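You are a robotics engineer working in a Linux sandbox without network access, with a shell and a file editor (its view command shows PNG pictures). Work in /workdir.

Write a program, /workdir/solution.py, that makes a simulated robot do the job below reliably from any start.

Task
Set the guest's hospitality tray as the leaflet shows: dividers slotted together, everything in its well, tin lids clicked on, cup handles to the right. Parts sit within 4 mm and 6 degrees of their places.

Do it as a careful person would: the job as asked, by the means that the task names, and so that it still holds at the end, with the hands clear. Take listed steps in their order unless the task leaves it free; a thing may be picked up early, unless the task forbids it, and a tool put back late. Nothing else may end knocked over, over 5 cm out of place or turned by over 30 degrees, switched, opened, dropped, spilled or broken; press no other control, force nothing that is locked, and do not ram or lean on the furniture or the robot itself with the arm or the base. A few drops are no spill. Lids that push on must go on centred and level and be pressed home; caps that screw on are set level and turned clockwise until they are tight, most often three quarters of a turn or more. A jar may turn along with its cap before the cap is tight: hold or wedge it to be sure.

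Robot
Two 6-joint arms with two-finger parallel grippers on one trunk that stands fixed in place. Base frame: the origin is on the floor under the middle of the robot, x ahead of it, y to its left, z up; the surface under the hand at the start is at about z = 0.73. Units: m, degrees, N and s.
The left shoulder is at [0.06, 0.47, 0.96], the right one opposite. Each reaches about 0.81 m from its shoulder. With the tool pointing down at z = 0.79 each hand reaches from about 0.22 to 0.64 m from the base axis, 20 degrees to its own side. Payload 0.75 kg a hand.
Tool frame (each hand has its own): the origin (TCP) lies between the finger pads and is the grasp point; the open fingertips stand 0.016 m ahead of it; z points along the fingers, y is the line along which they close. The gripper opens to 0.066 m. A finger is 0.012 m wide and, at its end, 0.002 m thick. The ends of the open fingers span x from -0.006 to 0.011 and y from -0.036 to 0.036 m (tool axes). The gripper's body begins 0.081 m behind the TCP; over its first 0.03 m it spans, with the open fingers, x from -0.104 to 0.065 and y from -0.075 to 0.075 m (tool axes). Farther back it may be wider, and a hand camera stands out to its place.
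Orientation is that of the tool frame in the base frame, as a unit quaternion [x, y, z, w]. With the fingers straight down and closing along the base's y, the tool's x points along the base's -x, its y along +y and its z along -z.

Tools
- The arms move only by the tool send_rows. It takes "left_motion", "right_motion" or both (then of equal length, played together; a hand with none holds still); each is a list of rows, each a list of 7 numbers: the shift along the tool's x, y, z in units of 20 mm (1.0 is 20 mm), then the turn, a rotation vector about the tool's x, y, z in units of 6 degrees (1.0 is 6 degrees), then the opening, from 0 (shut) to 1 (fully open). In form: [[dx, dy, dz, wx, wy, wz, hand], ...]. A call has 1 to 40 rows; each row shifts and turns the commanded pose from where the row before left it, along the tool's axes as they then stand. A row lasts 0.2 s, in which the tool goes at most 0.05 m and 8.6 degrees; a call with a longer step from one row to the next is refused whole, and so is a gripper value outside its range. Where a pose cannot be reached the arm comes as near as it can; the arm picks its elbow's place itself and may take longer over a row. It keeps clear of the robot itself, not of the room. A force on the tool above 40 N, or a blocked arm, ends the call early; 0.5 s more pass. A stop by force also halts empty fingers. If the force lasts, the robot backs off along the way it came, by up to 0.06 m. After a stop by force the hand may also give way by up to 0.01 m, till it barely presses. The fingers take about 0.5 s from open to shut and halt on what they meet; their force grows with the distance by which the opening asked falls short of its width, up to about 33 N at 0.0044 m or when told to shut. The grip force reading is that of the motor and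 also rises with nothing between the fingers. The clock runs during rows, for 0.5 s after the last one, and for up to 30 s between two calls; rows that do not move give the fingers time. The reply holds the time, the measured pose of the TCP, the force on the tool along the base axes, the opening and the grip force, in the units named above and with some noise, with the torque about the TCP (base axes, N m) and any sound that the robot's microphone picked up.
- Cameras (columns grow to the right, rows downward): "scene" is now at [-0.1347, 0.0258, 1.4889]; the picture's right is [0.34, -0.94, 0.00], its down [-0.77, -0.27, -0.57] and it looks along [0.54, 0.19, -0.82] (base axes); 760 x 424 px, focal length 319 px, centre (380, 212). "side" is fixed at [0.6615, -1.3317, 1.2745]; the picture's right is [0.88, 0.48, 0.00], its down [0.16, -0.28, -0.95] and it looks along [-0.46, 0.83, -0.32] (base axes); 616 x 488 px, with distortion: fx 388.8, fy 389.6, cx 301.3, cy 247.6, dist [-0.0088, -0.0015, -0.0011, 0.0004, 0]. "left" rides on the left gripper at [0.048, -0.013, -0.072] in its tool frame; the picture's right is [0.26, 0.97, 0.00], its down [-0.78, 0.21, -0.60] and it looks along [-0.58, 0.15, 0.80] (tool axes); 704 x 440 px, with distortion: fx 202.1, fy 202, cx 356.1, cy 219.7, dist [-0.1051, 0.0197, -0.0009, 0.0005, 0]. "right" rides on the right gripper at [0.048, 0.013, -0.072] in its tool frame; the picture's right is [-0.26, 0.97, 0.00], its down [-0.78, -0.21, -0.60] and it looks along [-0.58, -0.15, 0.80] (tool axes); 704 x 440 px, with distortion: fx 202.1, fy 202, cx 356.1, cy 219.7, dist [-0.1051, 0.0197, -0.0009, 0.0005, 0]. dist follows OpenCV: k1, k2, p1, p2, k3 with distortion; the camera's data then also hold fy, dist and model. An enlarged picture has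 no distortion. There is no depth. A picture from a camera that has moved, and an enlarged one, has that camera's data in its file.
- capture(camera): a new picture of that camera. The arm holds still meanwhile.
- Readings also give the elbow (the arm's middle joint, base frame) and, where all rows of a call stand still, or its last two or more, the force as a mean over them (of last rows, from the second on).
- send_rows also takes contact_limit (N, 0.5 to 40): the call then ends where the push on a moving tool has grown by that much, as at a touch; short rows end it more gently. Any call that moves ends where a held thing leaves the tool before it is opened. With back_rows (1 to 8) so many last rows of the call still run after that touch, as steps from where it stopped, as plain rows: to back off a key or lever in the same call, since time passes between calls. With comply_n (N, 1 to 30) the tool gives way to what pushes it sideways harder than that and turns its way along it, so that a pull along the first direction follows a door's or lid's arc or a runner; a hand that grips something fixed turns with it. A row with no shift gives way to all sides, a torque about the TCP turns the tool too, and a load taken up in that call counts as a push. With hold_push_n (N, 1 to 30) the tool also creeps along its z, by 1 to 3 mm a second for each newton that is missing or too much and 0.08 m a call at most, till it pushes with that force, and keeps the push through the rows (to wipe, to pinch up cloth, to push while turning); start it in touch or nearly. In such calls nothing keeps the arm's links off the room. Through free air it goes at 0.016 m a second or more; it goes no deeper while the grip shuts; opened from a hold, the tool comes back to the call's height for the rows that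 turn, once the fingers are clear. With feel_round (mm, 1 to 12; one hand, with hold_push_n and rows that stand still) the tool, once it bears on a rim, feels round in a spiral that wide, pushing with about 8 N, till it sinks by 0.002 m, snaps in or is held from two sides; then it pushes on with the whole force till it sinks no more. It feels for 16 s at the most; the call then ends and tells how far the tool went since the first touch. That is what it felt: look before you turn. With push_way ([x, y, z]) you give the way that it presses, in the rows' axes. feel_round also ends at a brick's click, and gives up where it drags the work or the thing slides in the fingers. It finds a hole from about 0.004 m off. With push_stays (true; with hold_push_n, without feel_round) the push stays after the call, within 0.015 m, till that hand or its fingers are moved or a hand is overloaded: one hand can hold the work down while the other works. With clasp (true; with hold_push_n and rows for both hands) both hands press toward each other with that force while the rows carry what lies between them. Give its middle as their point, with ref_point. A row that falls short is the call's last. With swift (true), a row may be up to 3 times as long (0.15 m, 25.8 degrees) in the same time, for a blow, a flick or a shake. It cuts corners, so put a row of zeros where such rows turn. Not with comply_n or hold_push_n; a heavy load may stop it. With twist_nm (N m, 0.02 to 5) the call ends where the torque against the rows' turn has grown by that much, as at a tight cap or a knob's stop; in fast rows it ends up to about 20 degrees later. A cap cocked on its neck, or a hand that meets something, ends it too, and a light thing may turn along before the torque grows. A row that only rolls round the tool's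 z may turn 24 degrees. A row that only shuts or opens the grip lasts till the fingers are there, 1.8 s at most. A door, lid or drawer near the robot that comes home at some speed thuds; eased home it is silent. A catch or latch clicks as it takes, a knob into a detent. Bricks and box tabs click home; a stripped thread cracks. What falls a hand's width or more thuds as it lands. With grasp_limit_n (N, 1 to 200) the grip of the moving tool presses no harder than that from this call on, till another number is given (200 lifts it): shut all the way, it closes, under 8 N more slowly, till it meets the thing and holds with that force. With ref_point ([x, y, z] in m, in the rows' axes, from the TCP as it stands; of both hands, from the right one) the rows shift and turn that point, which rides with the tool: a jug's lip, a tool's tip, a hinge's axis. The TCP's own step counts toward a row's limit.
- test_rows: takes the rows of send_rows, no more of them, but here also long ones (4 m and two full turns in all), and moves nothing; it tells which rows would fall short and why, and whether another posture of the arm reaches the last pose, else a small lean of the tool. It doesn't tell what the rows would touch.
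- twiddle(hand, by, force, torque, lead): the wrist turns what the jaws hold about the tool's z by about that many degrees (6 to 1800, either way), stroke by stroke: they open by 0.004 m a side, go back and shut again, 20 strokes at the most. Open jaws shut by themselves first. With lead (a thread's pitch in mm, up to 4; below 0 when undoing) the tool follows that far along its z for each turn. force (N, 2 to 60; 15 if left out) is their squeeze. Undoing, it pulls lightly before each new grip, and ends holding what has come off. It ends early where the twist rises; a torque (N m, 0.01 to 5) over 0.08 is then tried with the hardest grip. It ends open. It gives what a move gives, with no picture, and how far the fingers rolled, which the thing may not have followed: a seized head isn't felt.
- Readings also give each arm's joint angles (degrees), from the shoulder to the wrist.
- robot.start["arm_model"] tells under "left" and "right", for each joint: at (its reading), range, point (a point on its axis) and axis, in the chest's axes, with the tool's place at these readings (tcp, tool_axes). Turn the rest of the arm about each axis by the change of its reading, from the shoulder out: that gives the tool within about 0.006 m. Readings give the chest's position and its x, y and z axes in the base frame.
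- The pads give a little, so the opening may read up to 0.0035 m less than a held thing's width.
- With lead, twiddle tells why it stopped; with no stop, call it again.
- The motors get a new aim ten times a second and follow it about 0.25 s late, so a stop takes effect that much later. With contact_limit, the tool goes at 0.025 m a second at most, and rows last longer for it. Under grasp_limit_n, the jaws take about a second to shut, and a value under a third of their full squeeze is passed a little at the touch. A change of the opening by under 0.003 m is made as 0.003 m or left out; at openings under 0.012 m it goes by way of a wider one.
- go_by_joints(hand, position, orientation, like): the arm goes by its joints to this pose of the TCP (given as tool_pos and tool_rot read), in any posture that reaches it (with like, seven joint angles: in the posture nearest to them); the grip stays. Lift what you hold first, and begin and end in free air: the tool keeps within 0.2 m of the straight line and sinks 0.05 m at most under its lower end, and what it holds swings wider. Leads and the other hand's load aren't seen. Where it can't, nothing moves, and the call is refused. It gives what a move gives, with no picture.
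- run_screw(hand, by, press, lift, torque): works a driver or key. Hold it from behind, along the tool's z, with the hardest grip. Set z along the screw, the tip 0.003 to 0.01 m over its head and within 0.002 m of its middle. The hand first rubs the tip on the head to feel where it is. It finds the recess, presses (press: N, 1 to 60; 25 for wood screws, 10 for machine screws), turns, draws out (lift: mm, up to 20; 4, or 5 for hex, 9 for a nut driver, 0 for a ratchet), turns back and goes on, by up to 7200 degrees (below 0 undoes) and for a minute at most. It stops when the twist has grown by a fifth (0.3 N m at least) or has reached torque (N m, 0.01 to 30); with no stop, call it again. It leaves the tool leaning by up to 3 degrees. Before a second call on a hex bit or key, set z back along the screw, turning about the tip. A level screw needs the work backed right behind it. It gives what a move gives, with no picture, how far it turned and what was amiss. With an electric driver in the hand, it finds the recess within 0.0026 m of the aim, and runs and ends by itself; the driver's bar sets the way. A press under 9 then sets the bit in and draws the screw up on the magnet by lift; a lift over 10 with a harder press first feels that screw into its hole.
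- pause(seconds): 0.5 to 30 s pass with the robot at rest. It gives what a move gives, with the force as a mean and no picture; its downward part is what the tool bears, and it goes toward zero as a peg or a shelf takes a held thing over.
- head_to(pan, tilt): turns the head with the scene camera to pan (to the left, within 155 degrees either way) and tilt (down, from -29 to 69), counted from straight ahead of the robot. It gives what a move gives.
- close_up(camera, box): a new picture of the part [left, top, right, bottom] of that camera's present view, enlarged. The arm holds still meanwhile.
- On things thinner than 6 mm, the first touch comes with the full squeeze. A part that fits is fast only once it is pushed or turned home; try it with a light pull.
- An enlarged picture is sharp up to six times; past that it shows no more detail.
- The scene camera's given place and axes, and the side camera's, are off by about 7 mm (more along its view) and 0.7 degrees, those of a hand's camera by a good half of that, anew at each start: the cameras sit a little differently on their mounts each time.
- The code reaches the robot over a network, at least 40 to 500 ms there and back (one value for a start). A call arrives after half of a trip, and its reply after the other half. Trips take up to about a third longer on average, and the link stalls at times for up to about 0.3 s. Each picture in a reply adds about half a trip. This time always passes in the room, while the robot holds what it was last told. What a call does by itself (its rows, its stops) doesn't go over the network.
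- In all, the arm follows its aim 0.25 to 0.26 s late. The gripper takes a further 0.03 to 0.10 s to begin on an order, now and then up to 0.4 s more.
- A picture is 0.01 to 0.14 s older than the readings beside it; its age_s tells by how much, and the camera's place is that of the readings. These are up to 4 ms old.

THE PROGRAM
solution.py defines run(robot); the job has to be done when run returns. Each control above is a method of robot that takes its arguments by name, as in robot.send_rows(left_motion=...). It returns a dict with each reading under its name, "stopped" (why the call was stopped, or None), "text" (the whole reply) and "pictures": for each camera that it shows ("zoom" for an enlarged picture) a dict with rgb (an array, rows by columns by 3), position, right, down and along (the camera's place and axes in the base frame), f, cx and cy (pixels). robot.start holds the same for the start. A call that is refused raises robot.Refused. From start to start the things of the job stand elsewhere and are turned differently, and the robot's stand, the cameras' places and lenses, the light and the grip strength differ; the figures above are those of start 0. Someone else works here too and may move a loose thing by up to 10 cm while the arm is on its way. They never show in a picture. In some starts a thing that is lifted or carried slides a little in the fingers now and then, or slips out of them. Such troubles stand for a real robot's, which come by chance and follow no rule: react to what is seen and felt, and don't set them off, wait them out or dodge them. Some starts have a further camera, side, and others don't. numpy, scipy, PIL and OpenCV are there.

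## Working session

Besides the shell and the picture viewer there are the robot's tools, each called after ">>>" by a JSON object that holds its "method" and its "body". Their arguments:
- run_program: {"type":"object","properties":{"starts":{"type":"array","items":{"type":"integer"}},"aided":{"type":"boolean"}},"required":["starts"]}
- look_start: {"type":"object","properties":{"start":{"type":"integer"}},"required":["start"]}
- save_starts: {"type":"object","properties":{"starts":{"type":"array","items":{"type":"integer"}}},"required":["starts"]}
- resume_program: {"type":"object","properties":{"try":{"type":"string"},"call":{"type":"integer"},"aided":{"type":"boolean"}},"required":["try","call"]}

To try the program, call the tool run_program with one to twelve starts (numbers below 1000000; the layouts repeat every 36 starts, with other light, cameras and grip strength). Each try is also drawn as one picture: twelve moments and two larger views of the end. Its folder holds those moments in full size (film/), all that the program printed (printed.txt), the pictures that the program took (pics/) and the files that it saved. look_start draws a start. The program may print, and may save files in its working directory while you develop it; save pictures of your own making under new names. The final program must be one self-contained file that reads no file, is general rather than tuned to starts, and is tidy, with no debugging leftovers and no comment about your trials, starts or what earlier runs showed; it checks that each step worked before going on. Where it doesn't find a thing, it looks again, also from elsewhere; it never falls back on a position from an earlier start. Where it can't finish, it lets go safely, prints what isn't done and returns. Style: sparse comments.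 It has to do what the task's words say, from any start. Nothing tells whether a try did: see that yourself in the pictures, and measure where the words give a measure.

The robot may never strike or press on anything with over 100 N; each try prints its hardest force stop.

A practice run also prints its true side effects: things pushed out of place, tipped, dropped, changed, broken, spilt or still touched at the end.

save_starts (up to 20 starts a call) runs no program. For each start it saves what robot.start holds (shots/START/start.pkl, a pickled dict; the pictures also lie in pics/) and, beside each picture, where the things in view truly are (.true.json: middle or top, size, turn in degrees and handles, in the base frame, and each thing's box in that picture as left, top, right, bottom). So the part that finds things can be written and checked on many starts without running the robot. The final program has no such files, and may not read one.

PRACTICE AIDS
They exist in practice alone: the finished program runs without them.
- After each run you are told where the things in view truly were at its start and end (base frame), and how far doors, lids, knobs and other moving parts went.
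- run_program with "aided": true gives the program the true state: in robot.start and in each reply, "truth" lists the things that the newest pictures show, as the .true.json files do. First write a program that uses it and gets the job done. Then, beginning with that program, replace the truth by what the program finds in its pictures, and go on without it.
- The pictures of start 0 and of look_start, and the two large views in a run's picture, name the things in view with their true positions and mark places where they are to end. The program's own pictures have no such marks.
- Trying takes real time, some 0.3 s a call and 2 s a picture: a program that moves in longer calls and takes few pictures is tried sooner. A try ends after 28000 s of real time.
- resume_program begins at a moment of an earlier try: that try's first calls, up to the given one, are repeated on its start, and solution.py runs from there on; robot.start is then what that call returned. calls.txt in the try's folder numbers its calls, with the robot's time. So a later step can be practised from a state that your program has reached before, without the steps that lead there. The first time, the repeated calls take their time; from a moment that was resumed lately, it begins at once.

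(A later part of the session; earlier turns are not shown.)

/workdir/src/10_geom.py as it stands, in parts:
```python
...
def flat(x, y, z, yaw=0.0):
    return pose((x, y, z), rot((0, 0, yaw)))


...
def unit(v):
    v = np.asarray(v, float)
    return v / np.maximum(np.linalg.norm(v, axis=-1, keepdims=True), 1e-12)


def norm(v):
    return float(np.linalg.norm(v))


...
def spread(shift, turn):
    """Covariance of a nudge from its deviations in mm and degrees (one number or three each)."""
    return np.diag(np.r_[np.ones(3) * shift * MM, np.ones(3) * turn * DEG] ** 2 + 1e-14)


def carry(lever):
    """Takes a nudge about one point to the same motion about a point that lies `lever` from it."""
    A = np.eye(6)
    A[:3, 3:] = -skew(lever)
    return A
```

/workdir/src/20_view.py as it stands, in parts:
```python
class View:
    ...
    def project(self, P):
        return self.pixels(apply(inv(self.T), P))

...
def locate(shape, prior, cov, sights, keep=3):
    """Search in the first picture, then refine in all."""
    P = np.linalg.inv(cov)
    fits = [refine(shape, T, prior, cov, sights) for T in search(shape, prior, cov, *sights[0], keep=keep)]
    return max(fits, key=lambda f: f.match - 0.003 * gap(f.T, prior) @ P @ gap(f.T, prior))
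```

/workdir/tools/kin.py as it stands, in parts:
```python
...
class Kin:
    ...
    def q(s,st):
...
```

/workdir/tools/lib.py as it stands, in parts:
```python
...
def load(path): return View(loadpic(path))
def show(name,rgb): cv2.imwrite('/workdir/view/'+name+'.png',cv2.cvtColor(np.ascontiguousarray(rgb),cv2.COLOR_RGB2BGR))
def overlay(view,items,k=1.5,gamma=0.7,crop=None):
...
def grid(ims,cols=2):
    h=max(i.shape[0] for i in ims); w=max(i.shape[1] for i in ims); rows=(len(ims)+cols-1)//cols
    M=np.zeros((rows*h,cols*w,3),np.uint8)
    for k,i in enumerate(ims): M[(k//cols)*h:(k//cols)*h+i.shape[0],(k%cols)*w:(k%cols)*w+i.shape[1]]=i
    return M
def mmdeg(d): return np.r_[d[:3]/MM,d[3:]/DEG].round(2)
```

View /workdir/view/a.png

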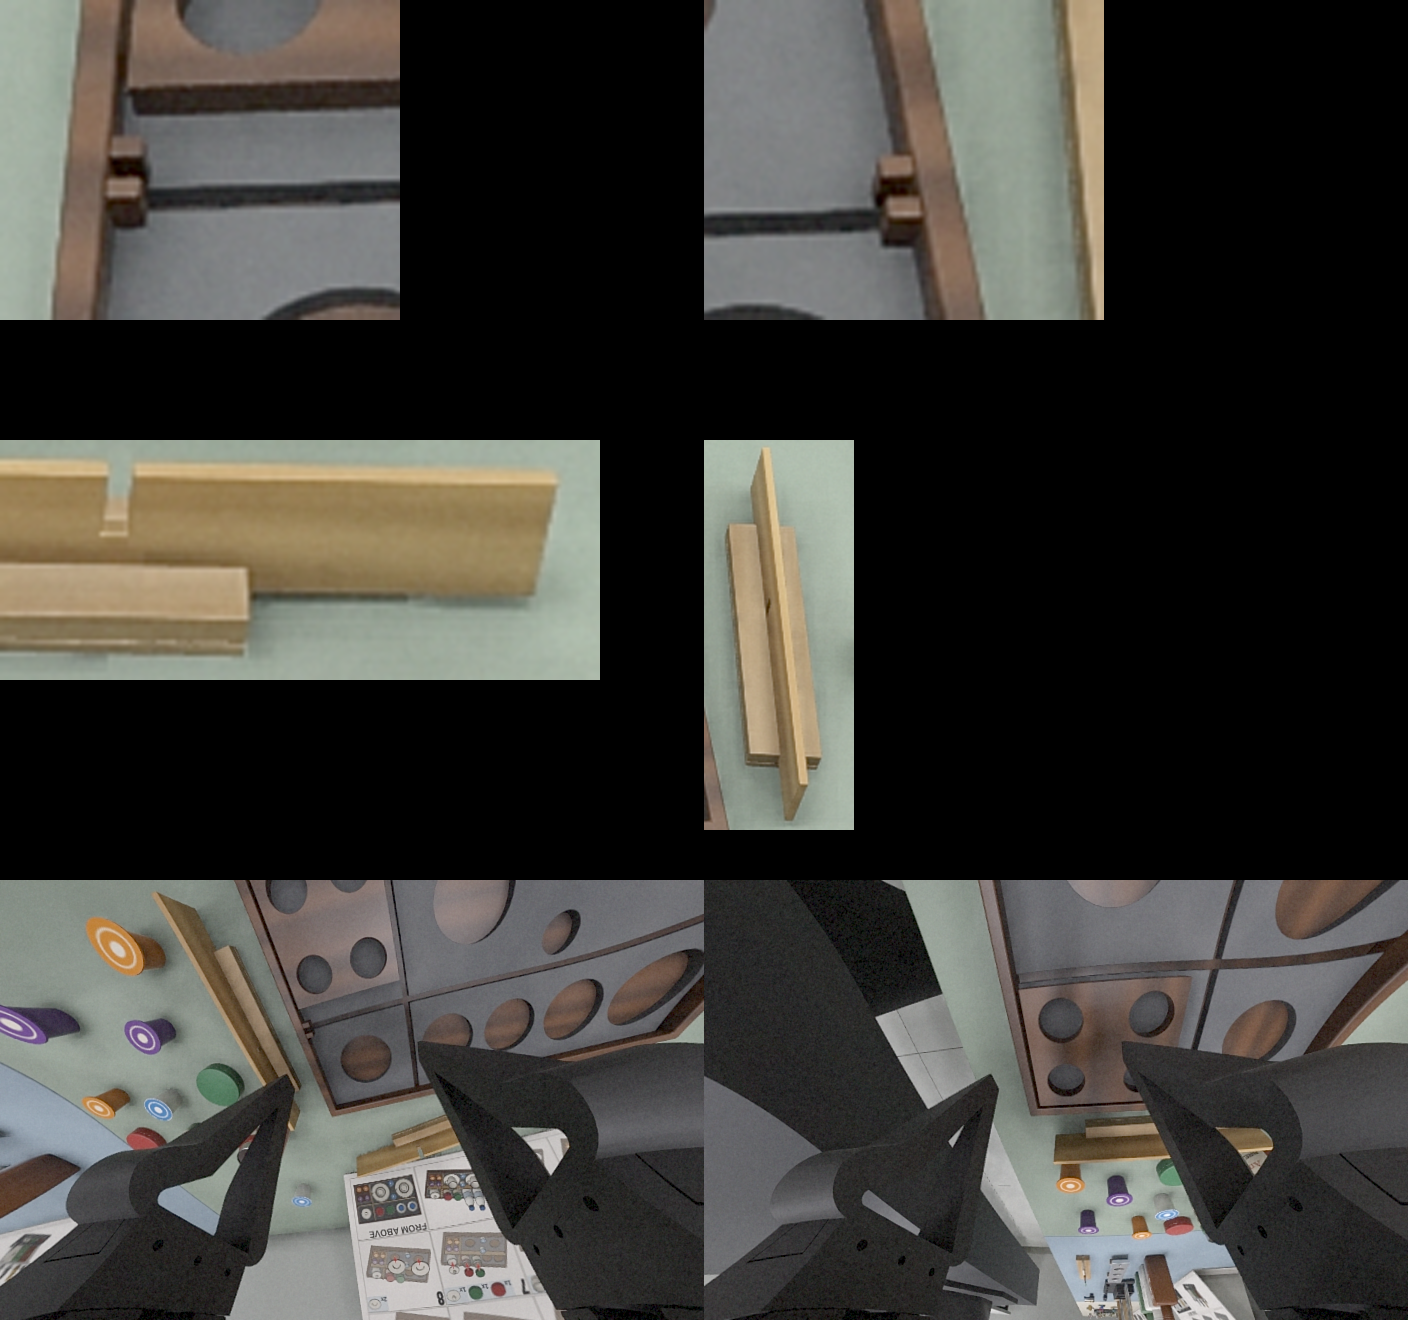

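```bash
cd /workdir && cat > src/30_shapes.py <<'EOF'


# Shapes give the edges that an eye would see. Their measures are in mm, each in its own frame with z up from its foot.
FLOOR, FOAM, RIM, POSTS = 7.55, 14.0, 24.5, 26.0
INNER, OUTER = (172.5, 102.5), (180.0, 110.0)
BLOCK = ((87.1, -99.8, FOAM), (170.2, -3.65, 24.0))
CROSSING, GROOVE = (82.05, 14.3), 2.57
WELLS = {
    "mild capsule": [(107.1, -77.7, 13.54), (149.1, -77.7, 13.54)],
    "strong capsule": [(107.1, -23.7, 13.54), (149.1, -23.7, 13.54)],
    "milk": [(-46.0, -7.75, 13.65), (-46.0, -82.75, 13.65)],
    "green tin": [(-13.0, 59.25, 24.8)],
    "red tin": [(48.0, 59.25, 24.8)],
    "sugar bowl": [(128.0, 59.25, 25.0)],
    "saucer": [(-116.0, -44.75, 29.0), (24.0, -44.75, 29.0)],
    "bottle": [(-140.0, 59.25, 27.78), (-76.0, 59.25, 27.78)],
}


def ring(r, z, step, x=0.0, y=0.0):
    """Points of a level circle, their tangents and their outward directions."""
    a = np.linspace(0, 2 * np.pi, max(12, int(2 * np.pi * r / step)), endpoint=False)
    out = np.stack([np.cos(a), np.sin(a), 0 * a], -1)
    return out * r + (x, y, z), np.cross(UP, out), out


def line(a, b, step):
    a, b = np.array(a, float), np.array(b, float)
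    n = max(1, int(norm(b - a) / step))
    return a + (b - a) * ((np.arange(n) + 0.5) / n)[:, None], np.tile(unit(b - a), (n, 1))


def joined(parts):
    return np.vstack([p[0] for p in parts]), np.vstack([p[1] for p in parts])


def towards(P, eye, z):
    """Where the sight lines from P to the eye pass height z."""
    return P + (eye - P) * (z - P[:, 2:]) / np.maximum(eye[2] - P[:, 2:], 1e-3)


def behind_box(P, eye, lo, hi):
    d = eye - P
    d = np.where(np.abs(d) < 1e-9, 1e-9, d)
    a, b = (np.array(lo) - P) / d, (np.array(hi) - P) / d
    enter, leave = np.minimum(a, b).max(1), np.maximum(a, b).min(1)
    return (enter < leave) & (leave > 0) & (enter < 1)


def corners(lo, hi):
    return np.array([(x, y, z) for x in (lo[0], hi[0]) for y in (lo[1], hi[1]) for z in (lo[2], hi[2])], float)


class Shape:
    def outline(self, eye, step):
        P, t = self.edges(eye / MM, step / MM)
        return P * MM, t


class TrayShape(Shape):
    """x runs to the guest's right and y away from the guest."""

    size = 360 * MM

    def edges(self, eye, step):
        (ix, iy), (gx, gy), ((x0, y0, _), (x1, y1, top)) = INNER, CROSSING, BLOCK
        parts, rim = [], []
        for kind, wells in WELLS.items():
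            mouth, bottom = (top, FOAM) if "capsule" in kind else (FOAM, FLOOR)
            for x, y, r in wells:
                P, t, _ = ring(r, bottom, step, x, y)
                ok = np.linalg.norm(towards(P, eye, mouth)[:, :2] - (x, y), axis=1) < r - 0.3
                (parts if mouth == FOAM else rim).extend([ring(r, mouth, step, x, y), (P[ok], t[ok])])
        for s in (-1, 1):
            parts += [line((a, gy + s * GROOVE, FOAM), (b, gy + s * GROOVE, FOAM), step) for a, b in ((8 - ix, gx - 4), (gx + 4, ix - 8))]
            parts += [line((gx + s * GROOVE, a, FOAM), (gx + s * GROOVE, b, FOAM), step) for a, b in ((-iy, gy - 4), (gy + 4, iy))]
            parts += [line((-ix, s * iy, FOAM), (gx, s * iy, FOAM), step), line((s * ix, gy + 12, FOAM), (s * ix, iy, FOAM), step)]
        parts.append(line((-ix, -iy, FOAM), (-ix, gy - 12, FOAM), step))
        P, t = joined(parts)
        ok = ~behind_box(P, eye, (x0 - 1, y0 - 1, FOAM), (x1 + 1, y1 + 1, top))
        block = [(x0, y0, top), (x1, y0, top), (x1, y1, top), (x0, y1, top)]
        P, t = joined([(P[ok], t[ok])] + rim + [line(block[i - 1], block[i], step) for i in range(4)])
        ok = (np.abs(towards(P, eye, RIM)[:, :2]) < np.array(INNER) - 0.5).all(1)
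        parts = [(P[ok], t[ok])]
        ox, oy, oz = OUTER[0] - 0.4, OUTER[1] - 0.5, RIM + 0.45
        for s in (-1, 1):
            parts += [line((-ix, s * iy, RIM), (ix, s * iy, RIM), step), line((s * ix, -iy, RIM), (s * ix, iy, RIM), step)]
            if s * eye[1] < oy:
                parts.append(line((-ox, s * oy, oz), (ox, s * oy, oz), step))
            if s * eye[0] < ox:
                parts.append(line((s * ox, -oy, oz), (s * ox, oy, oz), step))
        return joined(parts)


class Turned(Shape):
    """A round thing: its outer profile, the circles and flanks that show as edges, and circles seen through a mouth."""

    def __init__(self, profile, circles, flanks=(), sunk=()):
        self.profile = np.array(profile, float)
        self.circles = [(*c, 0, 0)[:4] for c in circles]
        self.flanks, self.sunk = flanks, sunk
        self.radius, self.height = self.profile.max(0) * MM
        self.size = max(2 * self.radius, self.height)
        self.levels = np.unique(np.r_[np.linspace(0, self.profile[-1, 1], 14), self.profile[:, 1]])
        self.skin = np.vstack([ring(r, z, min(r * 0.4, 10))[0] for r, z in self.profile]) * MM
        self.hulls = [self.skin]

    def width(self, z):
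        return np.interp(z, self.profile[:, 1], self.profile[:, 0])

    def hides(self, P, eye):
        rise = eye[2] - P[:, 2:]
        s = (self.levels - P[:, 2:]) / np.where(np.abs(rise) < 1e-3, 1e-3, rise)
        Q = P[:, None, :2] + s[..., None] * (eye[:2] - P[:, None, :2])
        return ((s > 1e-6) & (s < 1) & (np.linalg.norm(Q, axis=-1) < self.width(self.levels) - 0.25)).any(1)

    def edges(self, eye, step):
        parts = []
        for r, z, round_r, round_z in self.circles:
            P, t, out = ring(r, z, step)
            ok = ~self.hides(P, eye)
            a = np.arctan2(np.abs(((eye - P) * out).sum(1)), abs(eye[2] - z))[:, None]
            parts.append(((P + out * round_r * (np.cos(a) - 1) + UP * round_z * (np.sin(a) - 1))[ok], t[ok]))
        far, way = np.hypot(*eye[:2]), np.arctan2(eye[1], eye[0])
        for z0, z1 in self.flanks:
            n = max(2, int((z1 - z0) / step / 1.3))
            z = z0 + (z1 - z0) * (np.arange(n) + 0.5) / n
            r, slope = self.width(z), (self.width(z + 0.3) - self.width(z - 0.3)) / 0.6
            c = (r + slope * (eye[2] - z)) / max(far, 1e-3)
            z, r, slope, c = (v[np.abs(c) < 0.95] for v in (z, r, slope, c))
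            for side in (-1, 1):
                a = way + side * np.arccos(c)
                P = np.stack([r * np.cos(a), r * np.sin(a), z], -1)
                ok = ~self.hides(P, eye)
                parts.append((P[ok], unit(np.cross(np.stack([np.cos(a), np.sin(a), -slope], -1), eye - P))[ok]))
        for r, z, mouth, top in self.sunk:
            P, t, _ = ring(r, z, step)
            ok = (np.linalg.norm(towards(P, eye, top)[:, :2], axis=1) < mouth - 0.3) & (eye[2] > top)
            parts.append((P[ok], t[ok]))
        return joined(parts)


class Divider(Shape):
    """A board along x with a slot from its upper or lower edge; it may stand in a holder (length, width, height)."""

    def __init__(self, length, slot, slot_up, holder=None):
        self.size, self.radius, self.height = length * MM, length / 2 * MM, 34 * MM
        half, a, b = length / 2, slot - 2.9, slot + 2.9
        notch = [(b, 34), (b, 17), (a, 17), (a, 34)] if slot_up else [(b, 0), (b, 17), (a, 17), (a, 0)]
        face = [(half, 0), (half, 34), *notch, (-half, 34), (-half, 0)] if slot_up else [(half, 34), (half, 0), *notch, (-half, 0), (-half, 34)]
        self.lines = [((p[0], y, p[1]), (q[0], y, q[1])) for y in (-2, 2) for p, q in zip(face, face[1:] + face[:1])]
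        self.lines += [((x, -2, z), (x, 2, z)) for x, z in face]
        bridge = (0, 17) if slot_up else (17, 34)
        self.boxes = [((-half, -2, 0), (a, 2, 34)), ((b, -2, 0), (half, 2, 34)), ((-half, -2, bridge[0]), (half, 2, bridge[1]))]
        self.hulls = [corners((-half, -2, 0), (half, 2, 34)) * MM]
        self.skin = np.array([(x, y, z) for x in np.linspace(-half, half, 24) for y in (-2, 2) for z in (0, 34)]) * MM
        if holder:
            x, y, z = holder[0] / 2, holder[1] / 2, holder[2]
            self.boxes.append(((-x, -y, -4), (x, y, z)))
            self.lines += [((-x, s * y, z), (x, s * y, z)) for s in (-1, 1)]

    def edges(self, eye, step):
        # Edges across the length are few, so they are sampled more closely.
        P, t = joined([line(a, b, step if a[0] != b[0] else step / 3) for a, b in self.lines])
        ok = ~np.any([behind_box(P, eye, np.add(lo, 0.02), np.subtract(hi, 0.02)) for lo, hi in self.boxes], 0)
        return P[ok], t[ok]


class Fingers(Shape):
    """The fingers in the tool's frame."""

    size = 30 * MM
    BULK = [(7.8, 0, 16.7), (-1.7, 0, 16.3), (-13, 3, -15), (7.8, 2.4, 16.7), (12.9, 12.8, -8), (-24, 5, -55), (9, 30, -27),
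            (19, 32, -40), (21, 33, -49), (15, 34, -56), (-17, 6, -60)]

    def __init__(self, opening):
        self.half = opening / 2 / MM
        self.hulls = [(np.array(self.BULK) + (0, self.half, 0)) * (1, s, 1) * MM for s in (-1, 1)]

    def edges(self, eye, step):
        a, b, c, d, e = np.array([(7.79, 0.26, 16.73), (-1.71, 0.08, 16.32), (-12.99, 3.21, -15), (12.88, 12.79, -8), (7.79, 2.39, 16.73)]) + (0, self.half, 0)
        return joined([line((p + (q - p) * 0.1) * (1, s, 1), (p + (q - p) * 0.92) * (1, s, 1), norm(q - p) / n)
                       for s in (-1, 1) for p, q, n in ((a, b, 12), (b, c, 24), (e, d, 24))])
EOF
cat > exp/divcal.py <<'EOF'
import sys; sys.path.insert(0,'tools')
from lib import *
ims=[]
for s in(2,9,13):
    d=f'runs/006_start{s}/'; L=pickle.load(open(d+'log.pkl','rb')); th={t['name']:t for t in L[0][1]['truth']}
    P=lambda n,z: flat(*th[n]['centre'][:2],z,np.radians(th[n]['yaw']))
    v=load(d+'pics/005_zoom.png'); TT=P('hospitality tray',0.73); A=carry(TT[:3,3]-v.T[:3,3])
    f=locate(TrayShape(),TT,A@spread(8,0.7)@A.T,[(v,v.T,None)]); W=TT@inv(f.T); print(s,f.match,f.rms,th['long divider']['yaw'],th['short divider']['yaw'])
    for fn in('005','006'):
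        v=load(d+f'pics/{fn}_zoom.png'); C=W@v.told; items=[]
        for n,mk in(('long divider',lambda k:Divider(342,82*k,True,(220,32,9))),('short divider',lambda k:Divider(202,14.3*k,False,(130,32,9)))):
            fs=[locate(mk(k),P(n,0.734),spread(np.array([2,2,.1]),np.array([.05,.05,1])),[(v,C,None)]) for k in(1,-1)]
            print('  ',n,[(round(f.match,2),f.count,mmdeg(gap(f.T,P(n,0.734)))[[0,1,5]]) for f in fs]); items.append((mk(1),fs[0].T,C,None))
        if fn=='005': ims.append(overlay(v,items,2,crop=(180,0,760,330)))
show('a',grid(ims[:2],1))
EOF
python exp/divcal.py
```

```text
2 0.9759503491078355 0.308289487419932 -89.0 -2.0
   long divider [(0.83, 401, array([-0.12,  1.66,  0.28])), (0.7, 335, array([-0.12,  1.53,  0.29]))]
   short divider [(0.8, 378, array([1.27, 0.59, 0.7 ])), (0.78, 369, array([1.28, 0.59, 0.7 ]))]
   long divider [(0.75, 212, array([-0.02,  1.79,  0.25])), (0.74, 169, array([-0.02,  1.81,  0.24]))]
   short divider [(0.79, 278, array([1.38, 0.53, 0.68])), (0.78, 273, array([1.39, 0.53, 0.68]))]
9 0.9685192382432958 0.2792045598674307 -85.0 0.0
   long divider [(0.72, 280, array([ 0.14, -0.6 , -0.04])), (0.57, 255, array([-0.98, -0.65, -0.66]))]
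   short divider [(0.81, 355, array([ 0.3 ,  0.27, -0.04])), (0.78, 344, array([ 0.31,  0.27, -0.04]))]
   long divider [(0.72, 200, array([-0.02,  0.18, -0.16])), (0.72, 163, array([-0.02,  0.23, -0.17]))]
   short divider [(0.78, 258, array([ 0.37,  0.23, -0.05])), (0.76, 252, array([ 0.38,  0.23, -0.05]))]
13 0.9727782225780625 0.2676933705808639 -79.0 0.0
   long divider [(0.79, 409, array([-0.69,  0.72, -0.22])), (0.7, 360, array([-0.69,  0.71, -0.22]))]
   short divider [(0.78, 340, array([-0.37,  0.91, -0.08])), (0.76, 333, array([-0.35,  0.91, -0.08]))]
   long divider [(0.7, 210, array([-0.75,  1.34, -0.28])), (0.6, 180, array([-0.75,  1.34, -0.28]))]
   short divider [(0.77, 252, array([-0.26,  0.89, -0.07])), (0.76, 247, array([-0.25,  0.9 , -0.07]))]
```

View /workdir/view/a.png

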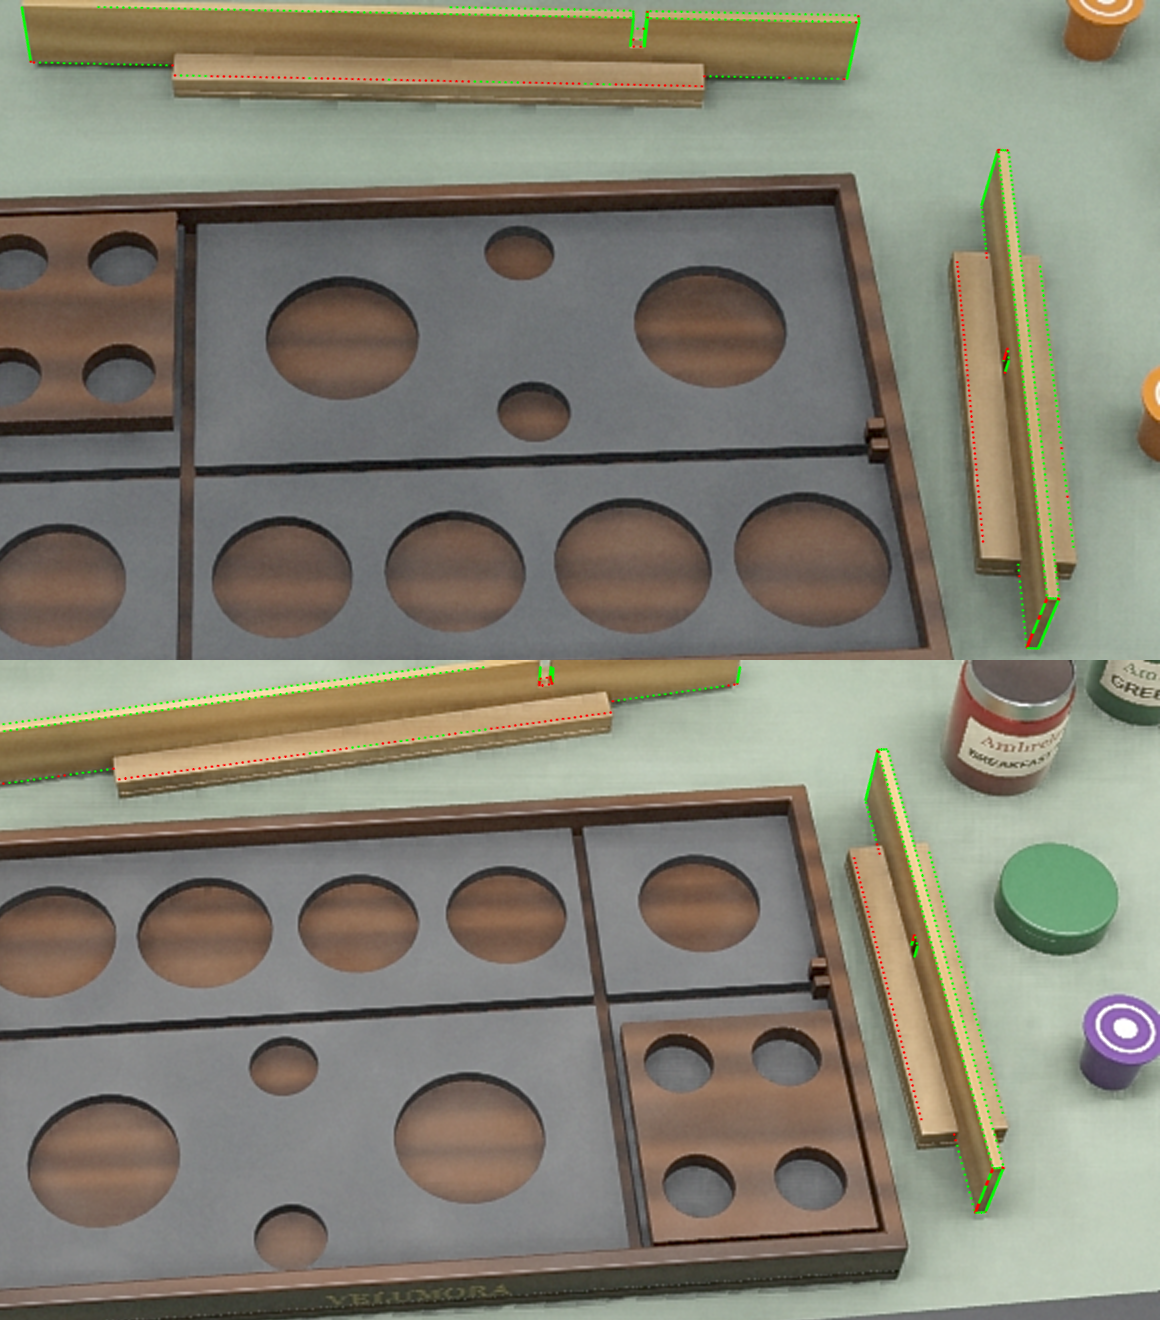

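```bash
cd /workdir && python - <<'EOF'
import sys; sys.path.insert(0,'tools')
from lib import *
d='runs/005_start4/pics/'
show('a',grid([load(d+f+'.png').rgb for f in('021_zoom','043_zoom','025_zoom','042_left')],2))
EOF
```

```text
(no output)
```

View /workdir/view/a.png

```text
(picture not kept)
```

```bash
cd /workdir && sed -n 1,60p exp/objcal.py | cut -c1-220
```

```text
import sys,time; sys.path.insert(0,'tools')
from lib import *
exec(open('exp/shapes0.py').read())
d='runs/005_start4/pics/'
tray=TrayShape(); F=flat(0.418,-0.076,0.73,-89*DEG)
def fingers(v): v.blind[:]=cv2.dilate(cv2.morphologyEx((cv2.GaussianBlur(v.rgb.max(-1),(0,0),1.5)<32).astype(np.uint8),cv2.MORPH_OPEN,np.ones((11,11),np.uint8)),np.ones((9,9),np.uint8))
V={}; corr=None
for f in sorted(glob.glob(d+'*.png')):
    n=int(f.split('/')[-1][:3])
    if n<5 or 52<=n<=61: continue
    v=load(f); V[n]=v
    if n>11: fingers(v)
    if n==5 or 'zoom' not in f:
        A=carry(F[:3,3]-v.T[:3,3]); cov=A@(spread(8,3) if n>12 else spread(7,0.7))@A.T
        fit=locate(tray,F,cov,[(v,v.T,None)])
        ok=fit.good(0.6,150)
        if ok: corr=F@inv(fit.T); g=gap(corr@v.T,v.T)
        print(n,round(fit.match,2),fit.count,mmdeg(gap(F@inv(fit.T)@v.T,v.T)))
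    v.T=nudge(v.T,g); v.sure=ok
O=dict(bottle=[((0.592,0.159),[7,25,24,29]),((0.478,0.375),[6,25,31,36])],lid=[((0.4655,-0.4215),[9,10,77,78,88]),((0.38,-0.3825),[9,71,73,87])],cap=[((0.309,-0.384),[9,70,71,73])],milk=[((0.403,-0.46),[9,72,79,86])],tin
ims=[]
for name in sys.argv[1:]:
    g,make,fixed=DEF[name]; g0=dict(g); keys=list(g); S=[]
    for (x,y),ns in O[name]:
        for n in ns:
            v=V[n]; T0=flat(x,y,0.73); sh=make(NS(g))
            loose=(name in('bottle','lid'))
            if v.sure: cov=spread(np.array([6,6,1.2]) if loose else np.array([1.5,1.5,1.2]),np.array([.3,.3,0.01]))
            else: cov=spread(6,np.array([1,1,0.01]))
            fit=locate(sh,T0,cov,[(v,v.T,None)])
            S.append([n,v,fit.T,T0,cov])
    for it in range(10):
        H=np.zeros((len(keys)+6*len(S),)*2); b=np.zeros(len(H)); sh=make(NS(g))
        for i,(n,v,T,T0,cov) in enumerate(S):
            C=v.T; st=step_for(sh,T,v,C,3); tc=inv(C)@T; eye=inv(tc)[:3,3]
            P,t=sh.outline(eye,st); uv=v.pixels(apply(tc,P)); ok=v.clear(uv)&(apply(tc,P)[:,2]>0.01)
            sl=slice(len(keys)+6*i,len(keys)+6*i+6); Pi=np.linalg.inv(cov); H[sl,sl]+=Pi*3; b[sl]-=3*Pi@gap(T,T0)
            uv,nn,J=sample(sh,T,v,C,None,st)
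            if not len(uv): continue
            o,w=v.edges(uv,nn,8 if it<3 else 4 if it<6 else 2)
            A=np.zeros((len(uv),len(H))); A[:,sl]=np.einsum('ni,nij->nj',nn,J)
            for j,k in enumerate(keys):
                g[k]+=1e-5; P2,_=make(NS(g)).outline(eye,st); g[k]-=1e-5
                if len(P2)==len(P): A[:,j]=((v.pixels(apply(tc,P2))[ok]-uv)*nn).sum(1)/1e-5
            k=w/(1+(o/(4 if it<3 else 2 if it<6 else 0.7))**2)**2
            H+=A.T@(A*k[:,None]); b+=A.T@(k*o)
        for j,k in enumerate(keys):
            p=30 if k in fixed else 0.3
            H[j,j]+=p; b[j]+=p*(g0[k]-g[k])
        dd=np.linalg.solve(H,b)
        for j,k in enumerate(keys): g[k]+=dd[j]
        for i,s in enumerate(S): s[2]=nudge(s[2],dd[len(keys)+6*i:len(keys)+6*i+6])
    print(name,{k:round(float(v),2) for k,v in g.items()}); sh=make(NS(g))
    for i,(n,v,T,T0,cov) in enumerate(S):
        fit=refine(sh,T,T0,cov,[(v,v.T,None)],(2,)); print('  ',n,v.sure,round(fit.match,2),fit.count,round(fit.rms,2),mmdeg(gap(fit.T,T0))[:5])
        if i in(1,2):
            uv=v.project(apply(T,sh.skin)); lo=np.maximum(uv.min(0)-10,0); hi=uv.max(0)+10; k=min(330/(hi-lo).max(),3)
            ims.append(overlay(v,[(sh,T,v.T,None)],k,crop=[*lo,*hi])[::-1,::-1] if n>11 else overlay(v,[(sh,T,v.T,None)],k,crop=[*lo,*hi]))
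show('a',grid([i for i in ims if i.size],5))
```

```bash
cd /workdir && python - <<'EOF'
import sys; sys.path.insert(0,'tools')
from lib import *
ims=[]
def draw(v,k=1.0):
    im=cv2.resize((255*(v.rgb/255.)**0.55).astype(np.uint8),None,fx=k,fy=k,interpolation=cv2.INTER_CUBIC)
    for x,z,c in((0.19,0.833,(255,0,0)),):
        P=np.array([(x,y,z) for y in np.arange(-0.62,0.62,0.02)])
        for p in v.project(P): cv2.circle(im,tuple((p*k).astype(int)),1,c,-1)
    return im
n=0
for s in range(36):
    f=f'shots/{s}/pics/000_side.png'
    if glob.glob(f) and n<2:
        ims.append(draw(load(f),1.2)); ims.append(draw(load(f'shots/{s}/pics/000_scene.png'))); n+=1
show('a',grid(ims,2))
EOF
```

```text
(no output)
```

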